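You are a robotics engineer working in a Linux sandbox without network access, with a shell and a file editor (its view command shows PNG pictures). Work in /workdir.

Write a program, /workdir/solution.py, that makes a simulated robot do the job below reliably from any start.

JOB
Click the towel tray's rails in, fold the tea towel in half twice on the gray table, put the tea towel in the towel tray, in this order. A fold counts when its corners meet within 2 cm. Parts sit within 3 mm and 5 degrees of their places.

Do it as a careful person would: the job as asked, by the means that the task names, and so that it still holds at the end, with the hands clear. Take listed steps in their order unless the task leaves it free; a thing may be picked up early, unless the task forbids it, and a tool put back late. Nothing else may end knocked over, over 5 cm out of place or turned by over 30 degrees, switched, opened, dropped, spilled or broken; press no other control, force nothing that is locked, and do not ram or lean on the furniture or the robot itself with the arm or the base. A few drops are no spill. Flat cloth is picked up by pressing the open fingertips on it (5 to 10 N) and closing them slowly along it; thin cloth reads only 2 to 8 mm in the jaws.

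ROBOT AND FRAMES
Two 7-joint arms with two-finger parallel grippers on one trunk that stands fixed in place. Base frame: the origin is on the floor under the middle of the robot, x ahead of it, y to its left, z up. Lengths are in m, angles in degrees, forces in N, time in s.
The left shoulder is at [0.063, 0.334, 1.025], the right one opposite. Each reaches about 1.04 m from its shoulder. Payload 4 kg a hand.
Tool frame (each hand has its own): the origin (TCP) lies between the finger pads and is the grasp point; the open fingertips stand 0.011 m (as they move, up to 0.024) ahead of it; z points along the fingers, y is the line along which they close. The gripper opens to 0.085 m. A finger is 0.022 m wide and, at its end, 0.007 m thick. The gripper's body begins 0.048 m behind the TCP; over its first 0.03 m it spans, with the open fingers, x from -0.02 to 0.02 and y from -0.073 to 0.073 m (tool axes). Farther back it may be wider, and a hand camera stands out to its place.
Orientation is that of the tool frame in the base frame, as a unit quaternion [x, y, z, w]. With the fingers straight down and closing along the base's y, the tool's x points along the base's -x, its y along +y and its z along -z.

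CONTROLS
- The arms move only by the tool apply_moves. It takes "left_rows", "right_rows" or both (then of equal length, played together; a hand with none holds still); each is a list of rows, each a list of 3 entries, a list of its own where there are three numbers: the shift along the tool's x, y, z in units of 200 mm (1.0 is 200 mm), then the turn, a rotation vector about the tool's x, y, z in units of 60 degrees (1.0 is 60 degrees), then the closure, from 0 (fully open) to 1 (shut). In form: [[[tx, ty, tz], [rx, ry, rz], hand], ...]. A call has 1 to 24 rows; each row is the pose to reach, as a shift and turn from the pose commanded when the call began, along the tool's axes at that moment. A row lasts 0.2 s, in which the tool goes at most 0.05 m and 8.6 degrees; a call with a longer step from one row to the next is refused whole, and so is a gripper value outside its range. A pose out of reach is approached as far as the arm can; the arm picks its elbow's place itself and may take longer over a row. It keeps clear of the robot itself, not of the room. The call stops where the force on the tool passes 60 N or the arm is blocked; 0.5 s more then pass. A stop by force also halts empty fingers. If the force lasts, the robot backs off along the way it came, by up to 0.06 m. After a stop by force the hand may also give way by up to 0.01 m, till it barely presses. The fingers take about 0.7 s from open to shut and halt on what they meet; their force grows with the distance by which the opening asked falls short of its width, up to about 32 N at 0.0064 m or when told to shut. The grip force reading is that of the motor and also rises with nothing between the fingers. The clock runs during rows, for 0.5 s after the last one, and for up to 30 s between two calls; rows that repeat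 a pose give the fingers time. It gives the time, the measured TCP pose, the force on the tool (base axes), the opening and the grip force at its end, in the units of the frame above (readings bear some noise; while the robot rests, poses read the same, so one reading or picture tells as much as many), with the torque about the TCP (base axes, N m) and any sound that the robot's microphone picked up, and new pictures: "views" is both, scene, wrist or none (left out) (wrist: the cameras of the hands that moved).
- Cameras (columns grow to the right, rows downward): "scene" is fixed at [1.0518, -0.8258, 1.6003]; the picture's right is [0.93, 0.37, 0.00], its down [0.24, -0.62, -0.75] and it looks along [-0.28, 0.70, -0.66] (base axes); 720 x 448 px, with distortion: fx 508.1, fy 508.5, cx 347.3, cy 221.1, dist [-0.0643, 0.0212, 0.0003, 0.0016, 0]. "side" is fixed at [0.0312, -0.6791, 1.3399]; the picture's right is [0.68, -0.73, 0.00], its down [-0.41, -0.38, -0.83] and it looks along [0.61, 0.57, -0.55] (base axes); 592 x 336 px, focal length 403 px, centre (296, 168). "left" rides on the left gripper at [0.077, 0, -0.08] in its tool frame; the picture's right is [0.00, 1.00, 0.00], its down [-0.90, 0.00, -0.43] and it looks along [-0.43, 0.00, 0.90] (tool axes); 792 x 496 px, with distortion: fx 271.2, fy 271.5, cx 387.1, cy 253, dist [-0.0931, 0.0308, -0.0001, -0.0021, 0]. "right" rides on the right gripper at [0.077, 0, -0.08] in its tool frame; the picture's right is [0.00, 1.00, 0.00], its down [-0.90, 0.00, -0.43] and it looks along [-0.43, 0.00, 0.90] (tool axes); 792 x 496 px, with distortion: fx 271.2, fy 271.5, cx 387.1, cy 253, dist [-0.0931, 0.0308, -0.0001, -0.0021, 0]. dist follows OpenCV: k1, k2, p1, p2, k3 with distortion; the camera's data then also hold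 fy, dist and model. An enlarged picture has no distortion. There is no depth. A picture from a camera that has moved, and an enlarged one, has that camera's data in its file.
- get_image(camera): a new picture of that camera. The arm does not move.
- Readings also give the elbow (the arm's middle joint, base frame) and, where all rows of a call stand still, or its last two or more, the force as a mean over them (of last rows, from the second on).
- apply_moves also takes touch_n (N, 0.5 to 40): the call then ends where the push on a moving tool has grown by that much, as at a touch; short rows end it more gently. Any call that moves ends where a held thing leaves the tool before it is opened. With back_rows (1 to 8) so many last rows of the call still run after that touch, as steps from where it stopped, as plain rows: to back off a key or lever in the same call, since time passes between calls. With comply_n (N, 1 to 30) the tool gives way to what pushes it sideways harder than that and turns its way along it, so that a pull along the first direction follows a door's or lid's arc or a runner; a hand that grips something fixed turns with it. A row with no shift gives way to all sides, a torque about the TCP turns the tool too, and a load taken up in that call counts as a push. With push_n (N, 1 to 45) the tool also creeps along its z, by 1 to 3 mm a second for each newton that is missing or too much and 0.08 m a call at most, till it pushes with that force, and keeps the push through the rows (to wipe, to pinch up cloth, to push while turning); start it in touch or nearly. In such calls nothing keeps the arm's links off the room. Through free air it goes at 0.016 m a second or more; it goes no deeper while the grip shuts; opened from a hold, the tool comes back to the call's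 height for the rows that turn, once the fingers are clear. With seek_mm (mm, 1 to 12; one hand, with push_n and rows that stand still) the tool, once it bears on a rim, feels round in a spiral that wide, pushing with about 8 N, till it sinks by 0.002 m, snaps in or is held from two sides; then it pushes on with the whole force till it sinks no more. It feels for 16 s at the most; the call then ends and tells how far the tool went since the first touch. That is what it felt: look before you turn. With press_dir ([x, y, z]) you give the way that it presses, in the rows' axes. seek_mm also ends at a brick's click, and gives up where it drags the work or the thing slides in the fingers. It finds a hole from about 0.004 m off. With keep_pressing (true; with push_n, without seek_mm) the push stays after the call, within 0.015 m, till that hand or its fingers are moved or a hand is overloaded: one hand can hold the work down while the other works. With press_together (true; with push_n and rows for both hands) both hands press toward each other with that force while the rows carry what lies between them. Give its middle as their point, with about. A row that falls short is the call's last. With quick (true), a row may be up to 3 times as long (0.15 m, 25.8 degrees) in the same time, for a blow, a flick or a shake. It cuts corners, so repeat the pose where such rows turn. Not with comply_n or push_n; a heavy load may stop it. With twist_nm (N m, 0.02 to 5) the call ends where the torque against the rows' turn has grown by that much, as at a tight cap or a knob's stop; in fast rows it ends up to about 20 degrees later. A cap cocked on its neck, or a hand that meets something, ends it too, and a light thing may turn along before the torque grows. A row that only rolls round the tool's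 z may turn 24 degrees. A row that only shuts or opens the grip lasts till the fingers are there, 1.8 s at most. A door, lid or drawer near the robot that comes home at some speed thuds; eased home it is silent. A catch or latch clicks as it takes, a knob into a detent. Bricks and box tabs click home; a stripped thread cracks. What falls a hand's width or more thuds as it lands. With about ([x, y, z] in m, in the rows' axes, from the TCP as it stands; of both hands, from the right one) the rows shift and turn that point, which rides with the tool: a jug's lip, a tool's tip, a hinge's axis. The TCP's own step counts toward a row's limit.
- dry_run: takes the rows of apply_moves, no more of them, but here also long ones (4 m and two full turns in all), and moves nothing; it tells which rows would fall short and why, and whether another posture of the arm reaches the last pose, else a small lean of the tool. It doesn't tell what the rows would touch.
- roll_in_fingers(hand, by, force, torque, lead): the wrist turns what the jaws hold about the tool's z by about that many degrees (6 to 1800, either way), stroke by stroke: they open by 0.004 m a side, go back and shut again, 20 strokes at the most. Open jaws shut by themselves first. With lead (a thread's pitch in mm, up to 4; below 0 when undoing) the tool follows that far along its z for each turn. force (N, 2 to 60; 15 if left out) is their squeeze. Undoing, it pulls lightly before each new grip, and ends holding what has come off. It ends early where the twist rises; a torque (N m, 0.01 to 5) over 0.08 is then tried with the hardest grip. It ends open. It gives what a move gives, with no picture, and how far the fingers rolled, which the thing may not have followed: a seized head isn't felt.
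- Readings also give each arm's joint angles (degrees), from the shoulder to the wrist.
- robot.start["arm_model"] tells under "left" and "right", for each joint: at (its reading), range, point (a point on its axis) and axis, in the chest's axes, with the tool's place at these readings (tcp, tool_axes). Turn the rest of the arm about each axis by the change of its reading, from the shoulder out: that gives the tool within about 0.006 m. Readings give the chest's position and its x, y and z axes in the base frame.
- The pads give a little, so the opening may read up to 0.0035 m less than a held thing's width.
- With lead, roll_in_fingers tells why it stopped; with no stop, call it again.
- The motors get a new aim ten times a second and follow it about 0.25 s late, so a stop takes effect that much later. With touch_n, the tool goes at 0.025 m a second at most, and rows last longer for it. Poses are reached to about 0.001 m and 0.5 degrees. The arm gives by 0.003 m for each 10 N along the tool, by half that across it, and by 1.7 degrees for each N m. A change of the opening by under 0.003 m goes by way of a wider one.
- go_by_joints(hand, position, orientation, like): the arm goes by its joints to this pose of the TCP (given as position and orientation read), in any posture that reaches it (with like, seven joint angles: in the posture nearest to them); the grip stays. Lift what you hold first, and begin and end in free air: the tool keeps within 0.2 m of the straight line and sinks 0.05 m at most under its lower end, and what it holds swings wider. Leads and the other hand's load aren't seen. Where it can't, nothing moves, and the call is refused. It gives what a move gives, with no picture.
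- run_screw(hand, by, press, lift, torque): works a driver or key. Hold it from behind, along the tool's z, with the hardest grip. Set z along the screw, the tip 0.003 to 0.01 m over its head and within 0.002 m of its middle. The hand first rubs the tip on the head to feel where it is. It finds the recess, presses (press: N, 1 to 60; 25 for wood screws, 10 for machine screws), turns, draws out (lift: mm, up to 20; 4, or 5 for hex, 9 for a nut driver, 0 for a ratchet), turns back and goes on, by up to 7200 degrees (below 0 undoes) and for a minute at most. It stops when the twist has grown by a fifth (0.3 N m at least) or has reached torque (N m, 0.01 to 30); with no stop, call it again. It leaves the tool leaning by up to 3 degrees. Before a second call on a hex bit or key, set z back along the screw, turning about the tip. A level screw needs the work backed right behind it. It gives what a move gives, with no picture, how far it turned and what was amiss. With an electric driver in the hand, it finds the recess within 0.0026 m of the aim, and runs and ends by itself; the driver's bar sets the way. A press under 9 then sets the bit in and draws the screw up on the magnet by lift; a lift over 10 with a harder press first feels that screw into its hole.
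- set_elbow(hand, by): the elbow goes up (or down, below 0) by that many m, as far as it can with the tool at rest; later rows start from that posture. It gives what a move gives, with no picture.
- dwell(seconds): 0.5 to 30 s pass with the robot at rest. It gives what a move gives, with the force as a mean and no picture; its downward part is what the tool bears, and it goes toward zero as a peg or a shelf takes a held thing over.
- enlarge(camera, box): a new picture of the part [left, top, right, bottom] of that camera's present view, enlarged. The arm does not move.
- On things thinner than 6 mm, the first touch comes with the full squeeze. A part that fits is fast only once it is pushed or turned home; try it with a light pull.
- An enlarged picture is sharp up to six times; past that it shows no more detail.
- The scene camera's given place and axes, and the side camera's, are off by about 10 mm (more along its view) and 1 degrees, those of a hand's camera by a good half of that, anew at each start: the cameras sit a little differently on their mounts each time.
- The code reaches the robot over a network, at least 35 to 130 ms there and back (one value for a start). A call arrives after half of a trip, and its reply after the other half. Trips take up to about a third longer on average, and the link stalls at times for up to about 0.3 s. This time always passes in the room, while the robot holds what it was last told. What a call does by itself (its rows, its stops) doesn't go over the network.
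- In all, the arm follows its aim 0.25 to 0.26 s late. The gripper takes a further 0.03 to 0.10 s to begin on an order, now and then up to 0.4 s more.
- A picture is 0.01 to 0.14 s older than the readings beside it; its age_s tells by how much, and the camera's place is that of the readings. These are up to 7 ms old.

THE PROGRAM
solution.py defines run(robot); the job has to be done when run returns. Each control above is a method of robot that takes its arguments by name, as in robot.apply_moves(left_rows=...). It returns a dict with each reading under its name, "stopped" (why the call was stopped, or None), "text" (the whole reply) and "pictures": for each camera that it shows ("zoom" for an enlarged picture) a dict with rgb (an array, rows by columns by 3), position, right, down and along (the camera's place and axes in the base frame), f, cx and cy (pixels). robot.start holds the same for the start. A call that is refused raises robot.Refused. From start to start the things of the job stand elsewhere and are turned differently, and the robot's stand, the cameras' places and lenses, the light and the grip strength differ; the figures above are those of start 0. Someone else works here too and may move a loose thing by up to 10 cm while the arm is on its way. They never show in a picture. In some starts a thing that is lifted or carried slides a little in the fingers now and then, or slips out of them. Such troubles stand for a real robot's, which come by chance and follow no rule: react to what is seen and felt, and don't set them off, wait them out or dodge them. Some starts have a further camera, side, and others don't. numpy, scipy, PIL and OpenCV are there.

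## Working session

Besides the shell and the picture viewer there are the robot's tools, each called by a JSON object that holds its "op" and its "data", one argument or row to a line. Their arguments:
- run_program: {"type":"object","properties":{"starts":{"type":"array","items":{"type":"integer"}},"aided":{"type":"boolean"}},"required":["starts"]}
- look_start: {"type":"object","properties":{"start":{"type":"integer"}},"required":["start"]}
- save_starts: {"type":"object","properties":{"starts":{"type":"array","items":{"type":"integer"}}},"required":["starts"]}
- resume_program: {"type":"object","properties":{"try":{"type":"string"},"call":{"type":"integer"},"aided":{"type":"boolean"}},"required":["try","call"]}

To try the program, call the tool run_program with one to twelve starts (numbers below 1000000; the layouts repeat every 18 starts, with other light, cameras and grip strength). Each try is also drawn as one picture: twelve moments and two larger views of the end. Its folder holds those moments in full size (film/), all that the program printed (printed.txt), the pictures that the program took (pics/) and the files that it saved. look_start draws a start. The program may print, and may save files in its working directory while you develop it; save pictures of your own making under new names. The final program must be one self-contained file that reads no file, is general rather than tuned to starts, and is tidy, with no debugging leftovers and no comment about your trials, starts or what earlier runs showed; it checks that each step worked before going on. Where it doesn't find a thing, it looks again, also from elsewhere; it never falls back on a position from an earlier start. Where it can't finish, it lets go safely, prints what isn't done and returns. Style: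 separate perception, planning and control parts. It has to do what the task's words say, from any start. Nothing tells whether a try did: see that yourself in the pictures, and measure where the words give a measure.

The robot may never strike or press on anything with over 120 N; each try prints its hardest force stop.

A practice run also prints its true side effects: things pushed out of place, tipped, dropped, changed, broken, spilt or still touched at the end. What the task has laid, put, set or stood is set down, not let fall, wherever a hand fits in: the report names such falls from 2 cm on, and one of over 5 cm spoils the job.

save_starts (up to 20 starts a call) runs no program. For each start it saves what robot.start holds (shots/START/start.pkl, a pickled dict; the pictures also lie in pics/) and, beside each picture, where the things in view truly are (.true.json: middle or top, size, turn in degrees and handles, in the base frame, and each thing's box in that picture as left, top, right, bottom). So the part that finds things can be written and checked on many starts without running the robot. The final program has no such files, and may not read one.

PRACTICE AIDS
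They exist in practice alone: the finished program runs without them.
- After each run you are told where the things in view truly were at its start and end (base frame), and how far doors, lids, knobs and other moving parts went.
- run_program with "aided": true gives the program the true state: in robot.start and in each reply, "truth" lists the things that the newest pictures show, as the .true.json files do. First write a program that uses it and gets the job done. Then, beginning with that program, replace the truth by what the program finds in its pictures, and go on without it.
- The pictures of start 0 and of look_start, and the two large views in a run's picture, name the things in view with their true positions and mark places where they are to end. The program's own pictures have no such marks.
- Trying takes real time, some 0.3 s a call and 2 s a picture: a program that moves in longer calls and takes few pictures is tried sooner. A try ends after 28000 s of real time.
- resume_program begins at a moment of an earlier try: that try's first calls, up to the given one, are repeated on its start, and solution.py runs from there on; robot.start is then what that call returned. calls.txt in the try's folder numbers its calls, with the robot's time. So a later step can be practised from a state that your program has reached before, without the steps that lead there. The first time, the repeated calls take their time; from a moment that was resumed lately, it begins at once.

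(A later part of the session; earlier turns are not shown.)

View /workdir/v/m.png

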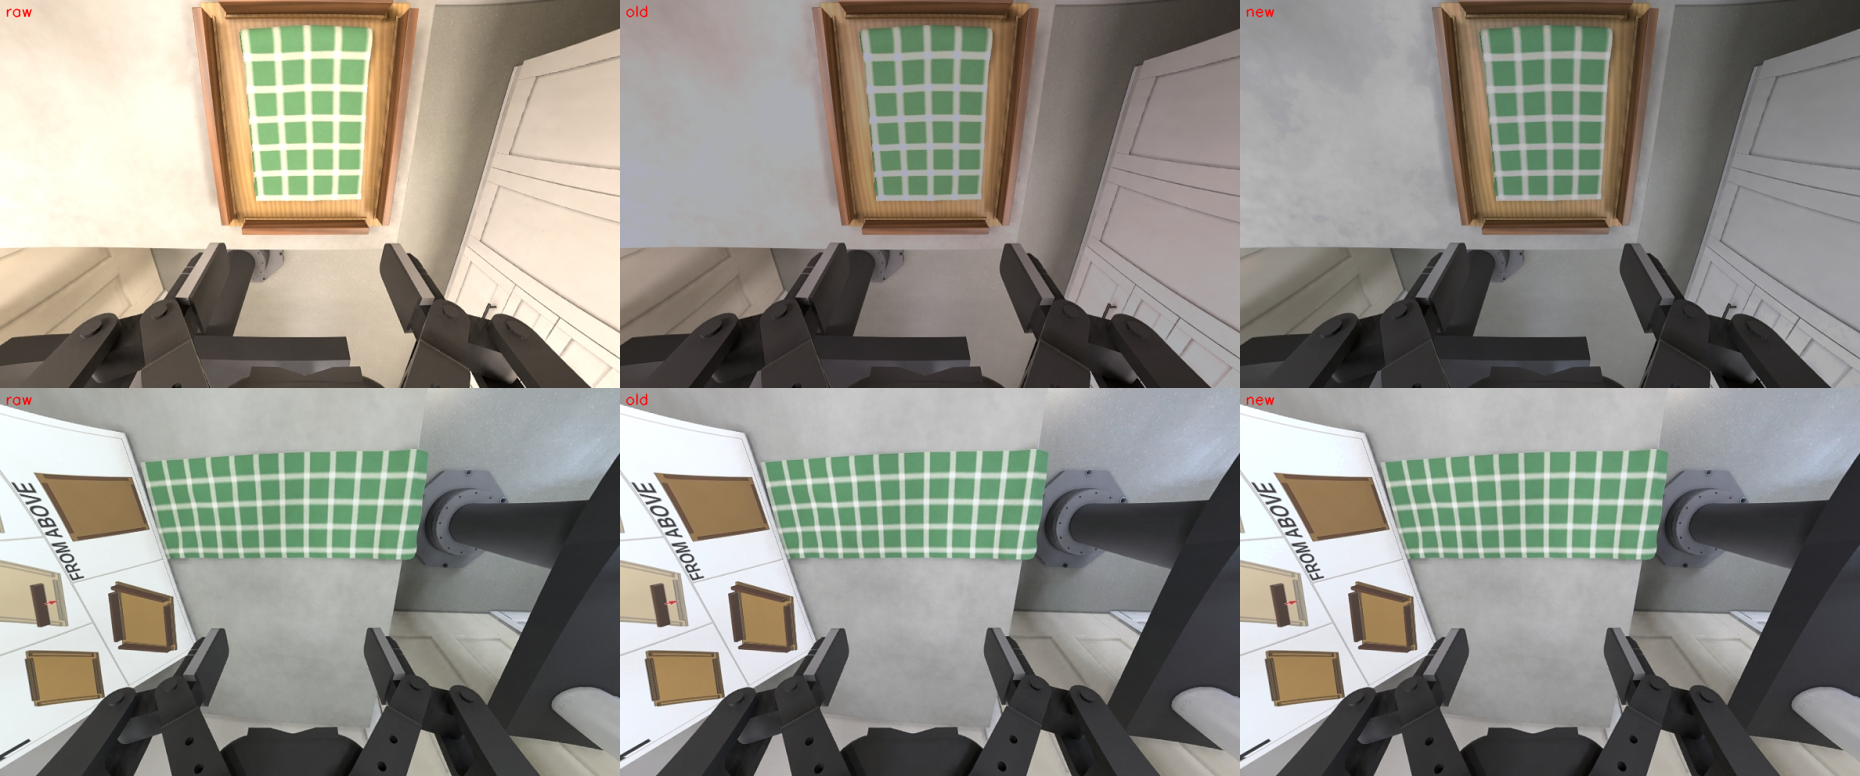

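{"op": "run_program", "data": {
  "starts": [23,26,39,1058,1012,1014,1051,1062,1061,15,1036,1074],
  "aided": true
}}

```text
start 23: the program ran to its end; ended at 847 s after 392 calls; force stops 0; side effects: none; picture: runs/101_start23/film.png
truly, at the start (base frame, m): long rail middle [0.74, 0.506, 0.757], turned -89.0 degrees; long rail middle [0.64, 0.454, 0.757], turned -99.0 degrees; short rail middle [0.745, 0.315, 0.757], turned 42.0 degrees; short rail middle [0.728, -0.109, 0.757], turned 145.0 degrees; tea towel middle [0.777, 0.104, 0.758], its own corners [[0.686, 0.204, 0.741], [0.706, 0.049, 0.741], [0.901, 0.025, 0.742], [0.873, 0.233, 0.742]], 23% lying open; gray table top [0.845, 0.025, 0.74], turned -90.0 degrees; towel tray top [0.71, -0.35, 0.749], turned -90.0 degrees; door lever middle [0.339, 0.622, 1.021], turned to -0.0 degrees (shut 0.0, open 40.0)
truly, at the end (base frame, m): long rail middle [0.71, -0.225, 0.766], turned -91.0 degrees; long rail middle [0.707, -0.475, 0.766], turned 89.0 degrees; short rail middle [0.858, -0.352, 0.766], turned 89.0 degrees; short rail middle [0.558, -0.348, 0.766], turned 89.0 degrees; tea towel middle [0.716, -0.345, 0.752], its own corners [[0.596, -0.271, 0.756], [0.6, -0.268, 0.752], [0.6, -0.267, 0.75], [0.6, -0.274, 0.757]], 27% lying open; gray table top [0.845, 0.025, 0.74], turned -90.0 degrees; towel tray top [0.708, -0.35, 0.749], turned -91.0 degrees; towel tray middle [0.708, -0.35, 0.747], turned -91.0 degrees; door lever middle [0.339, 0.622, 1.021], turned to -0.0 degrees (shut 0.0, open 40.0)
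truly, parts that move: door lever turns from 0 (shut) to 40 (open) degrees: -0 at the start, -0 to -0 on the way, -0 at the end
Towel: a pose was out of reach; looking again.
Done: the rails are clicked in and the towel lies in the tray, folded twice.

start 26: the program ran to its end; ended at 647 s after 327 calls; force stops 0; side effects: none; picture: runs/101_start26/film.png
truly, at the start (base frame, m): long rail middle [0.657, 0.399, 0.757], turned -96.0 degrees; long rail middle [0.731, 0.301, 0.757], turned 77.0 degrees; short rail middle [0.729, 0.208, 0.757], turned -171.0 degrees; short rail middle [0.74, -0.211, 0.757], turned 157.0 degrees; tea towel middle [0.777, 0.004, 0.758], its own corners [[0.686, 0.104, 0.741], [0.706, -0.051, 0.741], [0.901, -0.075, 0.742], [0.873, 0.133, 0.742]], 23% lying open; gray table top [0.845, -0.075, 0.74], turned -90.0 degrees; towel tray top [0.71, -0.45, 0.749], turned -90.0 degrees; door lever middle [0.339, 0.522, 1.021], turned to -0.0 degrees (shut 0.0, open 40.0); towel tray middle [0.71, -0.45, 0.747], turned -90.0 degrees
truly, at the end (base frame, m): long rail middle [0.71, -0.326, 0.766], turned 90.0 degrees; long rail middle [0.708, -0.576, 0.766], turned -90.0 degrees; short rail middle [0.859, -0.452, 0.766], turned -90.0 degrees; short rail middle [0.559, -0.45, 0.766], turned 90.0 degrees; tea towel middle [0.624, 0.057, 0.743], its own corners [[0.513, 0.288, 0.741], [0.484, -0.112, 0.696], [0.758, -0.192, 0.741], [0.768, 0.281, 0.741]], 78% lying open; gray table top [0.845, -0.075, 0.74], turned -90.0 degrees; towel tray top [0.709, -0.451, 0.749], turned -90.0 degrees; door lever middle [0.339, 0.522, 1.021], turned to -0.0 degrees (shut 0.0, open 40.0); towel tray middle [0.709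, -0.451, 0.747], turned -90.0 degrees
truly, parts that move: door lever turns from 0 (shut) to 40 (open) degrees: -0 at the start, -0 to -0 on the way, -0 at the end
Towel: the towel was not found; looking again.
Towel: the towel was not found; looking again.
Towel: the towel was not found; looking again.
Towel: the towel was not found; looking again.
Towel: the towel was not found; looking again.
Towel: the towel was not found; looking again.
Not done: the rails are in, but the towel does not lie folded twice in the tray (it is not folded twice).

start 39: the program ran to its end; ended at 990 s after 464 calls; force stops 0; side effects: none; picture: runs/101_start39/film.png
truly, at the start (base frame, m): long rail middle [0.653, 0.45, 0.757], turned -92.0 degrees; long rail middle [0.679, 0.349, 0.757], turned -76.0 degrees; short rail middle [0.649, 0.167, 0.757], turned -29.0 degrees; short rail middle [0.662, -0.142, 0.757], turned 168.0 degrees; tea towel middle [0.777, 0.004, 0.758], its own corners [[0.686, 0.104, 0.741], [0.706, -0.05, 0.741], [0.901, -0.075, 0.742], [0.873, 0.134, 0.742]], 23% lying open; gray table top [0.845, -0.075, 0.74], turned -90.0 degrees; towel tray top [0.71, -0.45, 0.749], turned -90.0 degrees; door lever middle [0.339, 0.522, 1.021], turned to -0.0 degrees (shut 0.0, open 40.0); towel tray middle [0.71, -0.45, 0.747], turned -90.0 degrees
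truly, at the end (base frame, m): long rail middle [0.707, -0.325, 0.766], turned -89.0 degrees; long rail middle [0.711, -0.575, 0.766], turned 91.0 degrees; short rail middle [0.859, -0.447, 0.766], turned -89.0 degrees; short rail middle [0.559, -0.452, 0.766], turned 91.0 degrees; tea towel middle [0.722, -0.446, 0.752], its own corners [[0.602, -0.369, 0.753], [0.611, -0.37, 0.752], [0.61, -0.368, 0.75], [0.605, -0.37, 0.755]], 25% lying open; gray table top [0.845, -0.075, 0.74], turned -90.0 degrees; towel tray top [0.709, -0.45, 0.749], turned -89.0 degrees; door lever middle [0.339, 0.522, 1.021], turned to -0.0 degrees (shut 0.0, open 40.0); towel tray middle [0.709, -0.45, 0.747], turned -89.0 degrees
truly, parts that move: door lever turns from 0 (shut) to 40 (open) degrees: -0 at the start, -0 to -0 on the way, -0 at the end
Rails: stopped in row 7 (left hand): the held thing left the tool; the commanded pose is now the measured one; looking again.
Done: the rails are clicked in and the towel lies in the tray, folded twice.

start 1058: the program ran to its end; ended at 1437 s after 734 calls; force stops 0; side effects: none; picture: runs/101_start1058/film.png
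truly, at the start (base frame, m): long rail middle [0.704, 0.512, 0.757], turned 88.0 degrees; long rail middle [0.739, 0.442, 0.757], turned -85.0 degrees; short rail middle [0.655, 0.288, 0.757], turned -154.0 degrees; short rail middle [0.731, -0.119, 0.757], turned 146.0 degrees; tea towel middle [0.777, 0.104, 0.758], its own corners [[0.686, 0.204, 0.741], [0.706, 0.049, 0.741], [0.901, 0.025, 0.742], [0.873, 0.233, 0.742]], 23% lying open; gray table top [0.845, 0.025, 0.74], turned -90.0 degrees; towel tray top [0.71, -0.35, 0.749], turned -90.0 degrees; door lever middle [0.339, 0.622, 1.021], turned to -0.0 degrees (shut 0.0, open 40.0); towel tray middle [0.71, -0.35, 0.747], turned -90.0 degrees
truly, at the end (base frame, m): long rail middle [0.708, -0.474, 0.766], turned 90.0 degrees; long rail middle [0.708, -0.224, 0.766], turned 90.0 degrees; short rail middle [0.858, -0.349, 0.766], turned 90.0 degrees; short rail middle [0.558, -0.35, 0.766], turned 90.0 degrees; tea towel middle [0.716, -0.346, 0.752], its own corners [[0.591, -0.277, 0.753], [0.603, -0.268, 0.752], [0.603, -0.268, 0.75], [0.594, -0.277, 0.755]], 27% lying open; gray table top [0.845, 0.025, 0.74], turned -90.0 degrees; towel tray top [0.708, -0.349, 0.749], turned -90.0 degrees; towel tray middle [0.708, -0.349, 0.747], turned -90.0 degrees; door lever middle [0.339, 0.622, 1.021], turned to -0.0 degrees (shut 0.0, open 40.0)
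truly, parts that move: door lever turns from 0 (shut) to 40 (open) degrees: -0 at the start, -0 to -0 on the way, -0 at the end
Rails: stopped in row 15 (left hand): the held thing left the tool; the commanded pose is now the measured one; looking again.
Rails: the fingers missed a rail; looking again.
Rails: stopped in row 8 (right hand): the held thing left the tool; the commanded pose is now the measured one; looking again.
Rails: stopped in row 13 (right hand): the held thing left the tool; the commanded pose is now the measured one; looking again.
Rails: a rail went in without a click, and is being turned over; looking again.
Rails: a rail was not found; looking again.
Not done: the rails are in, but the towel does not lie folded twice in the tray (its outline is uneven, so its corners may not meet).

start 1012: the program ran to its end; ended at 877 s after 423 calls; force stops 0; side effects: none; picture: runs/101_start1012/film.png
truly, at the start (base frame, m): long rail middle [0.662, 0.304, 0.757], turned 90.0 degrees; long rail middle [0.663, 0.438, 0.757], turned -64.0 degrees; short rail middle [0.65, 0.546, 0.757], turned -9.0 degrees; short rail middle [0.636, -0.14, 0.757], turned -147.0 degrees; tea towel middle [0.777, 0.104, 0.758], its own corners [[0.686, 0.204, 0.741], [0.706, 0.049, 0.741], [0.901, 0.025, 0.742], [0.873, 0.233, 0.742]], 23% lying open; gray table top [0.845, 0.025, 0.74], turned -90.0 degrees; towel tray top [0.71, -0.35, 0.749], turned -90.0 degrees; door lever middle [0.339, 0.622, 1.021], turned to -0.0 degrees (shut 0.0, open 40.0); towel tray middle [0.71, -0.35, 0.747], turned -90.0 degrees
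truly, at the end (base frame, m): long rail middle [0.707, -0.475, 0.766], turned 90.0 degrees; long rail middle [0.708, -0.225, 0.766], turned 90.0 degrees; short rail middle [0.858, -0.35, 0.766], turned -90.0 degrees; short rail middle [0.558, -0.349, 0.766], turned -90.0 degrees; tea towel middle [0.715, -0.348, 0.752], its own corners [[0.594, -0.281, 0.755], [0.6, -0.274, 0.752], [0.598, -0.271, 0.75], [0.596, -0.281, 0.757]], 27% lying open; gray table top [0.845, 0.025, 0.74], turned -90.0 degrees; towel tray top [0.708, -0.35, 0.749], turned -90.0 degrees; towel tray middle [0.708, -0.35, 0.747], turned -90.0 degrees; door lever middle [0.339, 0.622, 1.021], turned to -0.0 degrees (shut 0.0, open 40.0)
truly, parts that move: door lever turns from 0 (shut) to 40 (open) degrees: -0 at the start, -0 to -0 on the way, -0 at the end
Rails: stopped in row 7 (left hand): the held thing left the tool; the commanded pose is now the measured one; looking again.
Done: the rails are clicked in and the towel lies in the tray, folded twice.

start 1014: the program ran to its end; ended at 981 s after 441 calls; force stops 0; side effects: none; picture: runs/101_start1014/film.png
truly, at the start (base frame, m): long rail middle [0.741, 0.465, 0.757], turned -94.0 degrees; long rail middle [0.693, 0.347, 0.757], turned -94.0 degrees; short rail middle [0.657, 0.509, 0.757], turned -177.0 degrees; short rail middle [0.714, -0.13, 0.757], turned 175.0 degrees; tea towel middle [0.745, 0.076, 0.759], its own corners [[0.638, 0.166, 0.741], [0.664, 0.018, 0.741], [0.866, -0.026, 0.741], [0.804, 0.213, 0.741]], 24% lying open; gray table top [0.845, 0.025, 0.74], turned -90.0 degrees; towel tray top [0.71, -0.35, 0.749], turned -90.0 degrees; door lever middle [0.339, 0.622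, 1.021], turned to -0.0 degrees (shut 0.0, open 40.0); towel tray middle [0.71, -0.35, 0.747], turned -90.0 degrees
truly, at the end (base frame, m): long rail middle [0.708, -0.226, 0.766], turned -90.0 degrees; long rail middle [0.708, -0.476, 0.766], turned 90.0 degrees; short rail middle [0.858, -0.351, 0.766], turned -90.0 degrees; short rail middle [0.558, -0.351, 0.766], turned 90.0 degrees; tea towel middle [0.716, -0.351, 0.752], its own corners [[0.594, -0.28, 0.753], [0.603, -0.272, 0.752], [0.602, -0.271, 0.75], [0.596, -0.281, 0.755]], 26% lying open; gray table top [0.845, 0.025, 0.74], turned -90.0 degrees; towel tray top [0.708, -0.351, 0.749], turned -90.0 degrees; towel tray middle [0.708, -0.351, 0.747], turned -90.0 degrees; door lever middle [0.339, 0.622, 1.021], turned to -0.0 degrees (shut 0.0, open 40.0)
truly, parts that move: door lever turns from 0 (shut) to 40 (open) degrees: -0 at the start, -0 to -0 on the way, -0 at the end
Done: the rails are clicked in and the towel lies in the tray, folded twice.

start 1051: the program ran to its end; ended at 810 s after 381 calls; force stops 0; side effects: none; picture: runs/101_start1051/film.png
truly, at the start (base frame, m): long rail middle [0.692, 0.395, 0.757], turned -78.0 degrees; long rail middle [0.662, 0.258, 0.757], turned -89.0 degrees; short rail middle [0.649, 0.323, 0.757], turned -174.0 degrees; short rail middle [0.761, -0.23, 0.757], turned 175.0 degrees; tea towel middle [0.745, 0.053, 0.76], its own corners [[0.643, 0.146, 0.741], [0.667, -0.015, 0.741], [0.865, -0.028, 0.741], [0.807, 0.194, 0.741]], 25% lying open; gray table top [0.845, -0.075, 0.74], turned -90.0 degrees; towel tray top [0.71, -0.45, 0.749], turned -90.0 degrees; door lever middle [0.339, 0.522,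 1.021], turned to -0.0 degrees (shut 0.0, open 40.0)
truly, at the end (base frame, m): long rail middle [0.708, -0.324, 0.766], turned 91.0 degrees; long rail middle [0.712, -0.574, 0.766], turned 91.0 degrees; short rail middle [0.86, -0.447, 0.766], turned -89.0 degrees; short rail middle [0.56, -0.451, 0.766], turned 91.0 degrees; tea towel middle [0.731, -0.449, 0.752], its own corners [[0.61, -0.378, 0.754], [0.614, -0.373, 0.752], [0.614, -0.372, 0.75], [0.612, -0.381, 0.756]], 26% lying open; gray table top [0.845, -0.075, 0.74], turned -90.0 degrees; towel tray top [0.71, -0.449, 0.749], turned -89.0 degrees; door lever middle [0.339, 0.522, 1.021], turned to -0.0 degrees (shut 0.0, open 40.0); towel tray middle [0.71, -0.449, 0.747], turned -89.0 degrees
truly, parts that move: door lever turns from 0 (shut) to 40 (open) degrees: -0 at the start, -0 to -0 on the way, -0 at the end
Done: the rails are clicked in and the towel lies in the tray, folded twice.

start 1062: the program ran to its end; ended at 835 s after 381 calls; force stops 0; side effects: none; picture: runs/101_start1062/film.png
truly, at the start (base frame, m): long rail middle [0.654, 0.44, 0.757], turned 83.0 degrees; long rail middle [0.771, 0.302, 0.757], turned -82.0 degrees; short rail middle [0.769, 0.366, 0.757], turned 4.0 degrees; short rail middle [0.687, -0.14, 0.757], turned 24.0 degrees; tea towel middle [0.777, 0.104, 0.758], its own corners [[0.686, 0.204, 0.741], [0.706, 0.049, 0.741], [0.901, 0.025, 0.742], [0.873, 0.233, 0.742]], 23% lying open; gray table top [0.845, 0.025, 0.74], turned -90.0 degrees; towel tray top [0.71, -0.35, 0.749], turned -90.0 degrees; towel tray middle [0.71, -0.35, 0.747], turned -90.0 degrees
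truly, at the end (base frame, m): long rail middle [0.708, -0.223, 0.766], turned 90.0 degrees; long rail middle [0.71, -0.473, 0.766], turned -90.0 degrees; short rail middle [0.859, -0.347, 0.766], turned 90.0 degrees; short rail middle [0.559, -0.349, 0.766], turned 90.0 degrees; tea towel middle [0.724, -0.346, 0.752], its own corners [[0.603, -0.275, 0.756], [0.605, -0.273, 0.752], [0.605, -0.272, 0.75], [0.606, -0.278, 0.758]], 26% lying open; gray table top [0.845, 0.025, 0.74], turned -90.0 degrees; towel tray top [0.709, -0.348, 0.749], turned -90.0 degrees; towel tray middle [0.709, -0.348, 0.747], turned -90.0 degrees; door lever middle [0.339, 0.622, 1.021], turned to -0.0 degrees (shut 0.0, open 40.0)
truly, parts that move: door lever turns from 0 (shut) to 40 (open) degrees: -0 at the start, -0 to -0 on the way, -0 at the end
Done: the rails are clicked in and the towel lies in the tray, folded twice.

start 1061: the program ran to its end; ended at 803 s after 383 calls; force stops 0; side effects: tea towel on the floor; picture: runs/101_start1061/film.png
truly, at the start (base frame, m): long rail middle [0.663, 0.469, 0.757], turned 77.0 degrees; long rail middle [0.706, 0.255, 0.757], turned -80.0 degrees; short rail middle [0.625, 0.347, 0.757], turned 12.0 degrees; short rail middle [0.724, -0.122, 0.757], turned -156.0 degrees; tea towel middle [0.777, 0.104, 0.758], its own corners [[0.686, 0.204, 0.741], [0.706, 0.049, 0.741], [0.901, 0.025, 0.742], [0.873, 0.233, 0.742]], 23% lying open; gray table top [0.845, 0.025, 0.74], turned -90.0 degrees; towel tray top [0.71, -0.35, 0.749], turned -90.0 degrees; towel tray middle [0.71, -0.35, 0.747], turned -90.0 degrees; door lever middle [0.339, 0.622, 1.021], turned to -0.0 degrees (shut 0.0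, open 40.0)
truly, at the end (base frame, m): long rail middle [0.709, -0.226, 0.766], turned 90.0 degrees; long rail middle [0.708, -0.476, 0.766], turned -90.0 degrees; short rail middle [0.859, -0.352, 0.766], turned -90.0 degrees; short rail middle [0.559, -0.35, 0.766], turned -90.0 degrees; tea towel middle [0.473, -0.046, 0.016], its own corners [[0.515, 0.033, 0.003], [0.477, -0.232, 0.008], [0.509, -0.246, 0.001], [0.591, 0.057, 0.007]], 30% lying open; gray table top [0.845, 0.025, 0.74], turned -90.0 degrees; towel tray top [0.709, -0.351, 0.749], turned -90.0 degrees; towel tray middle [0.709, -0.351, 0.747], turned -90.0 degrees; door lever middle [0.339, 0.622, 1.021], turned to -0.0 degrees (shut 0.0, open 40.0)
truly, parts that move: door lever turns from 0 (shut) to 40 (open) degrees: -0 at the start, -0 to -0 on the way, -0 at the end
Towel: the strip does not lie straight; looking again.
Towel: the towel was not found; looking again.
Towel: the towel was not found; looking again.
Towel: the towel was not found; looking again.
Towel: the towel was not found; looking again.
Towel: the towel was not found; looking again.
Not done: the rails are in, but the towel does not lie folded twice in the tray (it is not folded twice).

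start 15: the program ran to its end; ended at 714 s after 343 calls; force stops 0; side effects: none; picture: runs/101_start15/film.png
truly, at the start (base frame, m): long rail middle [0.678, 0.438, 0.757], turned 80.0 degrees; long rail middle [0.763, 0.352, 0.757], turned -85.0 degrees; short rail middle [0.656, 0.218, 0.757], turned 156.0 degrees; short rail middle [0.719, -0.182, 0.757], turned 30.0 degrees; tea towel middle [0.797, 0.05, 0.759], its own corners [[0.691, 0.141, 0.741], [0.729, -0.023, 0.741], [0.914, -0.037, 0.741], [0.843, 0.186, 0.741]], 24% lying open; gray table top [0.845, -0.025, 0.74], turned -90.0 degrees; towel tray top [0.71, -0.4, 0.749], turned -90.0 degrees; door lever middle [0.339, 0.572, 1.021], turned to -0.0 degrees (shut 0.0, open 40.0); towel tray middle [0.71, -0.4, 0.747], turned -90.0 degrees
truly, at the end (base frame, m): long rail middle [0.709, -0.274, 0.766], turned 90.0 degrees; long rail middle [0.71, -0.524, 0.766], turned 90.0 degrees; short rail middle [0.859, -0.398, 0.766], turned 90.0 degrees; short rail middle [0.559, -0.4, 0.766], turned 90.0 degrees; tea towel middle [0.723, -0.396, 0.752], its own corners [[0.602, -0.322, 0.752], [0.608, -0.324, 0.752], [0.608, -0.32, 0.75], [0.605, -0.324, 0.756]], 26% lying open; gray table top [0.845, -0.025, 0.74], turned -90.0 degrees; towel tray top [0.709, -0.399, 0.749], turned -90.0 degrees; towel tray middle [0.709, -0.399, 0.747], turned -90.0 degrees; door lever middle [0.339, 0.572, 1.021], turned to -0.0 degrees (shut 0.0, open 40.0)
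truly, parts that move: door lever turns from 0 (shut) to 40 (open) degrees: -0 at the start, -0 to -0 on the way, -0 at the end
Done: the rails are clicked in and the towel lies in the tray, folded twice.

start 1036: the program ran to its end; ended at 812 s after 383 calls; force stops 0; side effects: none; picture: runs/101_start1036/film.png
truly, at the start (base frame, m): long rail middle [0.753, 0.423, 0.757], turned -91.0 degrees; long rail middle [0.684, 0.317, 0.757], turned 95.0 degrees; short rail middle [0.761, 0.392, 0.757], turned 0.0 degrees; short rail middle [0.757, -0.173, 0.757], turned -5.0 degrees; tea towel middle [0.777, 0.104, 0.758], its own corners [[0.686, 0.204, 0.741], [0.706, 0.049, 0.741], [0.901, 0.025, 0.742], [0.873, 0.233, 0.742]], 23% lying open; gray table top [0.845, 0.025, 0.74], turned -90.0 degrees; towel tray top [0.71, -0.35, 0.749], turned -90.0 degrees; door lever middle [0.339, 0.622, 1.021], turned to -0.0 degrees (shut 0.0, open 40.0)
truly, at the end (base frame, m): long rail middle [0.709, -0.225, 0.766], turned 90.0 degrees; long rail middle [0.709, -0.475, 0.766], turned -90.0 degrees; short rail middle [0.859, -0.35, 0.766], turned 90.0 degrees; short rail middle [0.559, -0.349, 0.766], turned -90.0 degrees; tea towel middle [0.722, -0.349, 0.752], its own corners [[0.6, -0.279, 0.755], [0.608, -0.273, 0.752], [0.607, -0.271, 0.75], [0.602, -0.282, 0.757]], 26% lying open; gray table top [0.845, 0.025, 0.74], turned -90.0 degrees; towel tray top [0.709, -0.35, 0.749], turned -90.0 degrees; towel tray middle [0.709, -0.35, 0.747], turned -90.0 degrees; door lever middle [0.339, 0.622, 1.021], turned to -0.0 degrees (shut 0.0, open 40.0)
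truly, parts that move: door lever turns from 0 (shut) to 40 (open) degrees: -0 at the start, -0 to -0 on the way, -0 at the end
Done: the rails are clicked in and the towel lies in the tray, folded twice.

start 1074: the program ran to its end; ended at 967 s after 458 calls; force stops 0; side effects: none; picture: runs/101_start1074/film.png
truly, at the start (base frame, m): long rail middle [0.662, 0.322, 0.757], turned 80.0 degrees; long rail middle [0.659, 0.385, 0.757], turned -85.0 degrees; short rail middle [0.751, 0.247, 0.757], turned 167.0 degrees; short rail middle [0.661, -0.105, 0.757], turned -119.0 degrees; tea towel middle [0.777, 0.054, 0.758], its own corners [[0.686, 0.154, 0.741], [0.706, -0.001, 0.741], [0.901, -0.025, 0.742], [0.873, 0.183, 0.742]], 23% lying open; gray table top [0.845, -0.025, 0.74], turned -90.0 degrees; towel tray top [0.71, -0.4, 0.749], turned -90.0 degrees; door lever middle [0.339, 0.572, 1.021], turned to -0.0 degrees (shut 0.0, open 40.0)
truly, at the end (base frame, m): long rail middle [0.71, -0.525, 0.766], turned -89.0 degrees; long rail middle [0.707, -0.275, 0.766], turned -89.0 degrees; short rail middle [0.859, -0.398, 0.766], turned 91.0 degrees; short rail middle [0.559, -0.402, 0.766], turned 91.0 degrees; tea towel middle [0.725, -0.398, 0.752], its own corners [[0.606, -0.33, 0.756], [0.609, -0.323, 0.751], [0.609, -0.324, 0.75], [0.605, -0.331, 0.757]], 26% lying open; gray table top [0.845, -0.025, 0.74], turned -90.0 degrees; towel tray top [0.709, -0.4, 0.749], turned -89.0 degrees; towel tray middle [0.709, -0.4, 0.747], turned -89.0 degrees; door lever middle [0.339, 0.572, 1.021], turned to -0.0 degrees (shut 0.0, open 40.0)
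truly, parts that move: door lever turns from 0 (shut) to 40 (open) degrees: -0 at the start, -0 to -0 on the way, -0 at the end
Rails: stopped in row 7 (right hand): the held thing left the tool; the commanded pose is now the measured one; looking again.
Done: the rails are clicked in and the towel lies in the tray, folded twice.
```

```bash
cd /workdir; ./tws $(cd runs; ls -d 101_start*); grep -c leant runs/101*/log.txt
```

```text
101_start1012 m0.90 m0.95 
  01 32 12 01 0s 32
  p340 f0 [0.468 0.476 0.337 0.339 0.588 0.574] rag 0.007 open 0.99 
  p353 f1 [0.463 0.468 0.173 0.172 0.504 0.489] rag 0.013 gap 11 
  p362 f1 [0.171 0.168 0.443 0.44  0.462 0.484] rag 0.036 gap 11 
     JAWS[0.0027,0.0026] true [[924,136,749],[476,115,744],[468,114,744],[922,133,741]] 
     far[0.759,0.055] true [[760,134,743],[516,114,978],[515,113,988],[755,134,741]] 
  p384 f2 [0.181 0.172 0.243 0.243 0.3   0.301] rag 0.005 gap 13 [[2,-2,-6],[0,0,0],[4,1,3],[-4,0,-8]] 
  p391 f2 [0.18  0.172 0.246 0.244 0.302 0.301] rag 0.006 gap 13 [[1,-3,-6],[0,0,0],[3,1,3],[-5,-1,-8]] 
     JAWSpat true [[737,158,743],[736,161,748],[739,162,751],[731,160,741]] 
     JAWS0.0049 true [[650,219,743],[649,221,749],[652,223,751],[644,219,741]] 
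  p421 f2 [0.169 0.166 0.235 0.236 0.289 0.289] rag 0.006 gap 12 [[-6,-7,3],[0,0,0],[-2,3,-2],[-4,-7,5]]  
101_start1014 m0.95 m0.96 
  01 32 12 03 32 0s 32 12 32 0s 32 02 01 32 1s 32
  p358 f0 [0.467 0.478 0.335 0.336 0.583 0.577] rag 0.007 open 0.99 
  p371 f1 [0.479 0.472 0.167 0.171 0.507 0.502] rag 0.007 gap 7 
  p380 f1 [0.17  0.174 0.448 0.464 0.481 0.494] rag 0.018 gap 10 
     JAWS[0.0028,0.0023] true [[938,126,748],[476,118,744],[469,116,744],[934,125,741]] 
     far[0.759,0.053] true [[762,136,743],[517,118,978],[516,116,988],[758,135,741]] 
  p402 f2 [0.177 0.169 0.24  0.242 0.297 0.296] rag 0.008 gap 8 [[2,0,-3],[0,0,0],[1,0,2],[-3,-1,-5]] 
  p409 f2 [0.174 0.17  0.241 0.244 0.298 0.297] rag 0.009 gap 8 [[2,0,-3],[0,0,0],[1,1,2],[-3,0,-5]] 
     JAWSpat true [[741,160,743],[738,161,746],[739,161,748],[736,160,741]] 
     JAWS0.0044 true [[651,223,743],[649,222,746],[649,223,748],[647,221,741]] 
  p439 f2 [0.166 0.168 0.235 0.238 0.29  0.289] rag 0.006 gap 12 [[-9,-8,1],[0,0,0],[-1,1,-2],[-7,-9,3]]  
101_start1036 m0.95 m0.90 
  01 32 12 01 0s 32 01
  p299 f0 [0.477 0.473 0.333 0.338 0.584 0.579] rag 0.006 open 1.0 
  p313 f1 [0.48  0.477 0.172 0.173 0.503 0.514] rag 0.007 gap 7 
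  p322 f1 [0.174 0.175 0.449 0.464 0.483 0.495] rag 0.008 gap 7 
     JAWS[0.0025,0.0024] true [[938,125,743],[474,112,744],[470,109,744],[935,120,741]] 
     far[0.759,0.054] true [[759,137,743],[518,112,981],[517,109,989],[756,133,741]] 
  p344 f2 [0.178 0.173 0.237 0.242 0.297 0.297] rag 0.007 gap 11 [[-1,1,-6],[0,0,0],[2,-1,2],[-4,-3,-8]] 
  p351 f2 [0.179 0.173 0.242 0.247 0.299 0.303] rag 0.009 gap 11 [[0,0,-6],[0,0,0],[3,-2,2],[-3,-4,-8]] 
     JAWSpat true [[737,161,743],[738,161,749],[740,159,750],[734,157,741]] 
     JAWS0.0035 true [[648,224,743],[650,224,749],[652,223,750],[647,219,741]] 
  p381 f2 [0.171 0.164 0.235 0.235 0.292 0.286] rag 0.007 gap 13 [[-8,-6,3],[0,0,0],[-1,2,-2],[-6,-9,5]]  
101_start1051 m0.96 m0.94 
  01 32 12 01 32 0s 32
  p293 f0 [0.471 0.479 0.337 0.34  0.59  0.577] rag 0.010 open 0.99 
  p306 f1 [0.48  0.472 0.17  0.172 0.509 0.504] rag 0.006 gap 7 
  p315 f1 [0.172 0.171 0.477 0.461 0.501 0.498] rag 0.005 gap 9 
     JAWS[0.0028,0.0026] true [[936,25,743],[476,18,744],[470,14,744],[936,22,741]] 
     far[0.755,-0.055] true [[759,29,743],[517,16,980],[516,12,990],[756,25,741]] 
  p339 f2 [0.18  0.17  0.242 0.242 0.299 0.298] rag 0.007 gap 10 [[0,1,-4],[0,0,0],[3,-1,1],[-4,-3,-6]] 
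  p348 f2 [0.182 0.169 0.246 0.245 0.305 0.298] rag 0.008 gap 9 [[0,0,-4],[0,0,0],[2,-2,1],[-4,-3,-6]] 
     JAWSpat true [[735,164,743],[735,164,747],[738,162,748],[731,161,741]] 
     JAWS0.0041 true [[649,225,743],[649,225,747],[652,224,748],[646,221,741]] 
  p379 f2 [0.168 0.171 0.231 0.237 0.289 0.288] rag 0.007 gap 11 [[-4,-5,2],[0,0,0],[0,1,-2],[-2,-8,4]]  
101_start1058 m0.91 m0.91 
  01 32 12 01 32 0s 32 01
  p645 f0 [0.478 0.472 0.338 0.336 0.586 0.579] rag 0.006 open 0.99 
  p658 f1 [0.477 0.476 0.174 0.172 0.505 0.509] rag 0.011 gap 5 
  p667 f1 [0.172 0.168 0.454 0.473 0.487 0.5  ] rag 0.020 gap 7 
     JAWS[0.0029,0.0026] true [[932,126,761],[471,116,744],[467,111,744],[931,124,757]] 
     far[0.756,0.057] true [[759,140,743],[520,115,986],[519,110,993],[756,139,741]] 
  p691 f2 [0.176 0.168 0.24  0.243 0.297 0.296] rag 0.004 gap 10 [[2,1,-8],[0,0,0],[1,-2,0],[-1,0,-10]] 
  p698 f2 [0.175 0.171 0.246 0.244 0.3   0.3  ] rag 0.005 gap 10 [[2,0,-8],[0,0,0],[1,-3,0],[-1,-1,-10]] 
     JAWSpat true [[739,161,743],[737,161,750],[738,159,751],[736,160,741]] 
     JAWS0.004 true [[652,223,743],[650,222,750],[652,220,751],[649,220,741]] 
  p728 f2 [0.172 0.169 0.236 0.222 0.281 0.29 ] rag 0.014 gap 15 [[-12,-9,1],[0,0,0],[0,0,-2],[-9,-9,3]] 
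  p730 f2 [0.172 0.167 0.236 0.222 0.281 0.289] rag 0.014 gap 15 [[-12,-9,1],[0,0,0],[0,0,-2],[-9,-9,3]] 
  p732 f2 [0.17  0.169 0.237 0.222 0.279 0.291] rag 0.012 gap 15 [[-12,-9,1],[0,0,0],[0,0,-2],[-9,-9,3]]  
101_start1061 m0.96 m0.93 
  01 32 12 01 0s 32 01
  p303 f0 [0.476 0.475 0.338 0.34  0.585 0.583] rag 0.008 open 0.99 
  p318 f1 [0.467 0.475 0.173 0.172 0.507 0.496] rag 0.011 gap 4 
  p327 f1 [0.173 0.145 0.424 0.467 0.446 0.497] rag 0.052 gap 6 
  ## Towel: the strip does not lie straight; looking again. 
  ## Towel: the towel was not found; looking again. 
  ## Towel: the towel was not found; looking again. 
  ## Towel: the towel was not found; looking again. 
  ## Towel: the towel was not found; looking again. 
  ## Towel: the towel was not found; looking again.  
  p339 f0 [0.465 0.458 0.174 0.173 0.504 0.482] rag 0.012 open 0.5
101_start1062 m0.94 m0.91 
  01 32 12 01 0s 32 01
  p298 f0 [0.477 0.474 0.337 0.336 0.585 0.58 ] rag 0.006 open 1.0 
  p311 f1 [0.476 0.473 0.174 0.17  0.503 0.506] rag 0.007 gap 8 
  p320 f1 [0.175 0.17  0.479 0.459 0.489 0.51 ] rag 0.012 gap 8 
     JAWS[0.0025,0.0026] true [[943,123,742],[474,114,744],[468,110,744],[937,121,741]] 
     far[0.754,0.044] true [[756,127,742],[517,114,982],[516,110,990],[751,125,741]] 
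  p341 f2 [0.176 0.17  0.242 0.244 0.297 0.299] rag 0.006 gap 14 [[-2,2,-7],[0,0,0],[2,-1,0],[-9,0,-9]] 
  p349 f2 [0.179 0.168 0.244 0.247 0.301 0.3  ] rag 0.006 gap 14 [[-1,1,-7],[0,0,0],[3,-2,0],[-8,0,-9]] 
     JAWSpat true [[736,160,743],[739,158,749],[741,157,750],[730,158,741]] 
     JAWS0.0045 true [[649,220,743],[651,220,749],[653,218,750],[643,217,741]] 
  p379 f2 [0.167 0.169 0.235 0.234 0.29  0.287] rag 0.007 gap 10 [[-2,-2,4],[0,0,0],[0,1,-2],[1,-5,6]]  
101_start1074 m0.90 m0.94 
  01 32 12 01 32 0s 32 01
  p375 f0 [0.475 0.473 0.335 0.338 0.582 0.58 ] rag 0.007 open 0.99 
  p389 f1 [0.479 0.472 0.174 0.171 0.505 0.506] rag 0.009 gap 3 
  p398 f1 [0.172 0.168 0.463 0.458 0.489 0.492] rag 0.010 gap 4 
     JAWS[0.003,0.0025] true [[929,85,742],[474,67,744],[472,65,743],[931,84,741]] 
     far[0.753,0.009] true [[750,92,742],[518,67,984],[517,65,990],[751,91,741]] 
  p420 f2 [0.178 0.17  0.239 0.241 0.295 0.298] rag 0.008 gap 10 [[-4,-1,-6],[0,0,0],[0,-1,2],[-3,-1,-8]] 
  p427 f2 [0.18  0.17  0.242 0.243 0.299 0.299] rag 0.005 gap 10 [[-4,-1,-6],[0,0,0],[0,-1,2],[-3,-1,-8]] 
     JAWSpat true [[736,160,743],[740,161,749],[740,160,750],[737,160,741]] 
     JAWS0.0038 true [[647,219,743],[650,221,749],[650,220,750],[648,219,741]] 
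  p456 f2 [0.171 0.168 0.234 0.235 0.292 0.287] rag 0.005 gap 10 [[-3,-7,5],[0,0,0],[0,-1,-1],[-4,-8,6]]  
101_start15 m0.94 m0.92 
  01 32
  p257 f0 [0.475 0.477 0.333 0.338 0.586 0.579] rag 0.007 open 0.98 
  p272 f1 [0.478 0.471 0.172 0.174 0.506 0.503] rag 0.008 gap 5 
  p281 f1 [0.174 0.172 0.472 0.47  0.503 0.5  ] rag 0.006 gap 6 
     JAWS[0.0027,0.0024] true [[946,73,743],[474,65,744],[469,65,744],[942,69,741]] 
     far[0.764,0.005] true [[762,88,743],[518,65,982],[517,65,989],[759,85,741]] 
  p303 f2 [0.177 0.168 0.237 0.244 0.296 0.296] rag 0.006 gap 8 [[1,3,-4],[0,0,0],[1,1,1],[-3,0,-6]] 
  p311 f2 [0.178 0.171 0.242 0.244 0.299 0.299] rag 0.008 gap 7 [[2,3,-4],[0,0,0],[1,1,1],[-2,-1,-6]] 
     JAWSpat true [[741,159,743],[740,156,746],[740,157,748],[737,155,741]] 
     JAWS0.0045 true [[652,219,743],[651,216,746],[651,218,748],[649,215,741]] 
  p341 f2 [0.164 0.169 0.238 0.239 0.289 0.292] rag 0.006 gap 7 [[-6,2,0],[0,0,0],[0,4,-2],[-3,0,4]]  
101_start23 
  ## Towel: a pose was out of reach; looking again. m0.92 m0.92 
  01 32 12 32 01 0s 32 01
  p309 f0 [0.48  0.471 0.342 0.337 0.588 0.58 ] rag 0.006 open 0.99 
  p322 f1 [0.465 0.476 0.171 0.174 0.506 0.496] rag 0.012 gap 8 
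  p331 f1 [0.172 0.173 0.468 0.472 0.502 0.499] rag 0.007 gap 9 
     JAWS[0.0025,0.0026] true [[942,119,743],[473,113,744],[468,108,744],[936,116,741]] 
     far[0.761,0.052] true [[761,137,743],[515,112,981],[514,107,990],[755,134,741]] 
  p352 f2 [0.18  0.169 0.241 0.245 0.298 0.299] rag 0.006 gap 14 [[-2,5,-8],[0,0,0],[2,-2,1],[-8,2,-9]] 
  p360 f2 [0.181 0.17  0.242 0.246 0.301 0.301] rag 0.007 gap 15 [[-2,5,-8],[0,0,0],[2,-1,2],[-8,2,-9]] 
     JAWSpat true [[735,163,742],[737,159,748],[739,158,749],[729,160,741]] 
     JAWS0.0044 true [[648,224,742],[651,221,749],[652,220,749],[642,220,741]] 
  p390 f2 [0.17  0.167 0.233 0.236 0.292 0.286] rag 0.006 gap 9 [[-4,-3,4],[0,0,0],[0,1,-2],[0,-6,5]]  
101_start26 
  ## Towel: the towel was not found; looking again. 
  ## Towel: the towel was not found; looking again. 
  ## Towel: the towel was not found; looking again. 
  ## Towel: the towel was not found; looking again. 
  ## Towel: the towel was not found; looking again. 
  ## Towel: the towel was not found; looking again. 01 32 12 01 0s 
  p312 f0 [0.414 0.428 0.314 0.335 0.531 0.531] rag 0.024 open 0.89
101_start39 m0.91 m0.94 
  01 32 12 01 32 0s 32 01
  p378 f0 [0.473 0.468 0.331 0.332 0.577 0.574] rag 0.009 open 0.98 
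  p391 f1 [0.47  0.471 0.17  0.169 0.499 0.502] rag 0.010 gap 5 
  p400 f1 [0.173 0.173 0.473 0.475 0.511 0.498] rag 0.006 gap 5 
     JAWS[0.0027,0.0023] true [[950,23,743],[478,17,744],[474,14,743],[946,21,741]] 
     far[0.763,-0.048] true [[768,37,743],[518,18,981],[518,15,988],[764,34,741]] 
  p424 f2 [0.17  0.167 0.237 0.224 0.291 0.279] rag 0.013 gap 8 [[4,5,-4],[0,0,0],[2,-1,2],[0,2,-6]] 
  p432 f2 [0.175 0.166 0.246 0.242 0.3   0.294] rag 0.010 gap 9 [[3,5,-4],[0,0,0],[2,-1,2],[-1,2,-6]] 
     JAWSpat true [[741,164,743],[738,159,747],[739,158,749],[737,161,741]] 
     JAWS0.0035 true [[654,225,743],[652,220,747],[653,219,749],[650,222,741]] 
  p462 f2 [0.163 0.169 0.239 0.235 0.288 0.291] rag 0.005 gap 9 [[-9,1,1],[0,0,0],[-1,2,-2],[-6,0,3]]  
runs/101_start1012/log.txt:0
runs/101_start1014/log.txt:0
runs/101_start1036/log.txt:0
runs/101_start1051/log.txt:0
runs/101_start1058/log.txt:0
runs/101_start1061/log.txt:0
runs/101_start1062/log.txt:0
runs/101_start1074/log.txt:0
runs/101_start15/log.txt:0
runs/101_start23/log.txt:0
runs/101_start26/log.txt:0
runs/101_start39/log.txt:0
```

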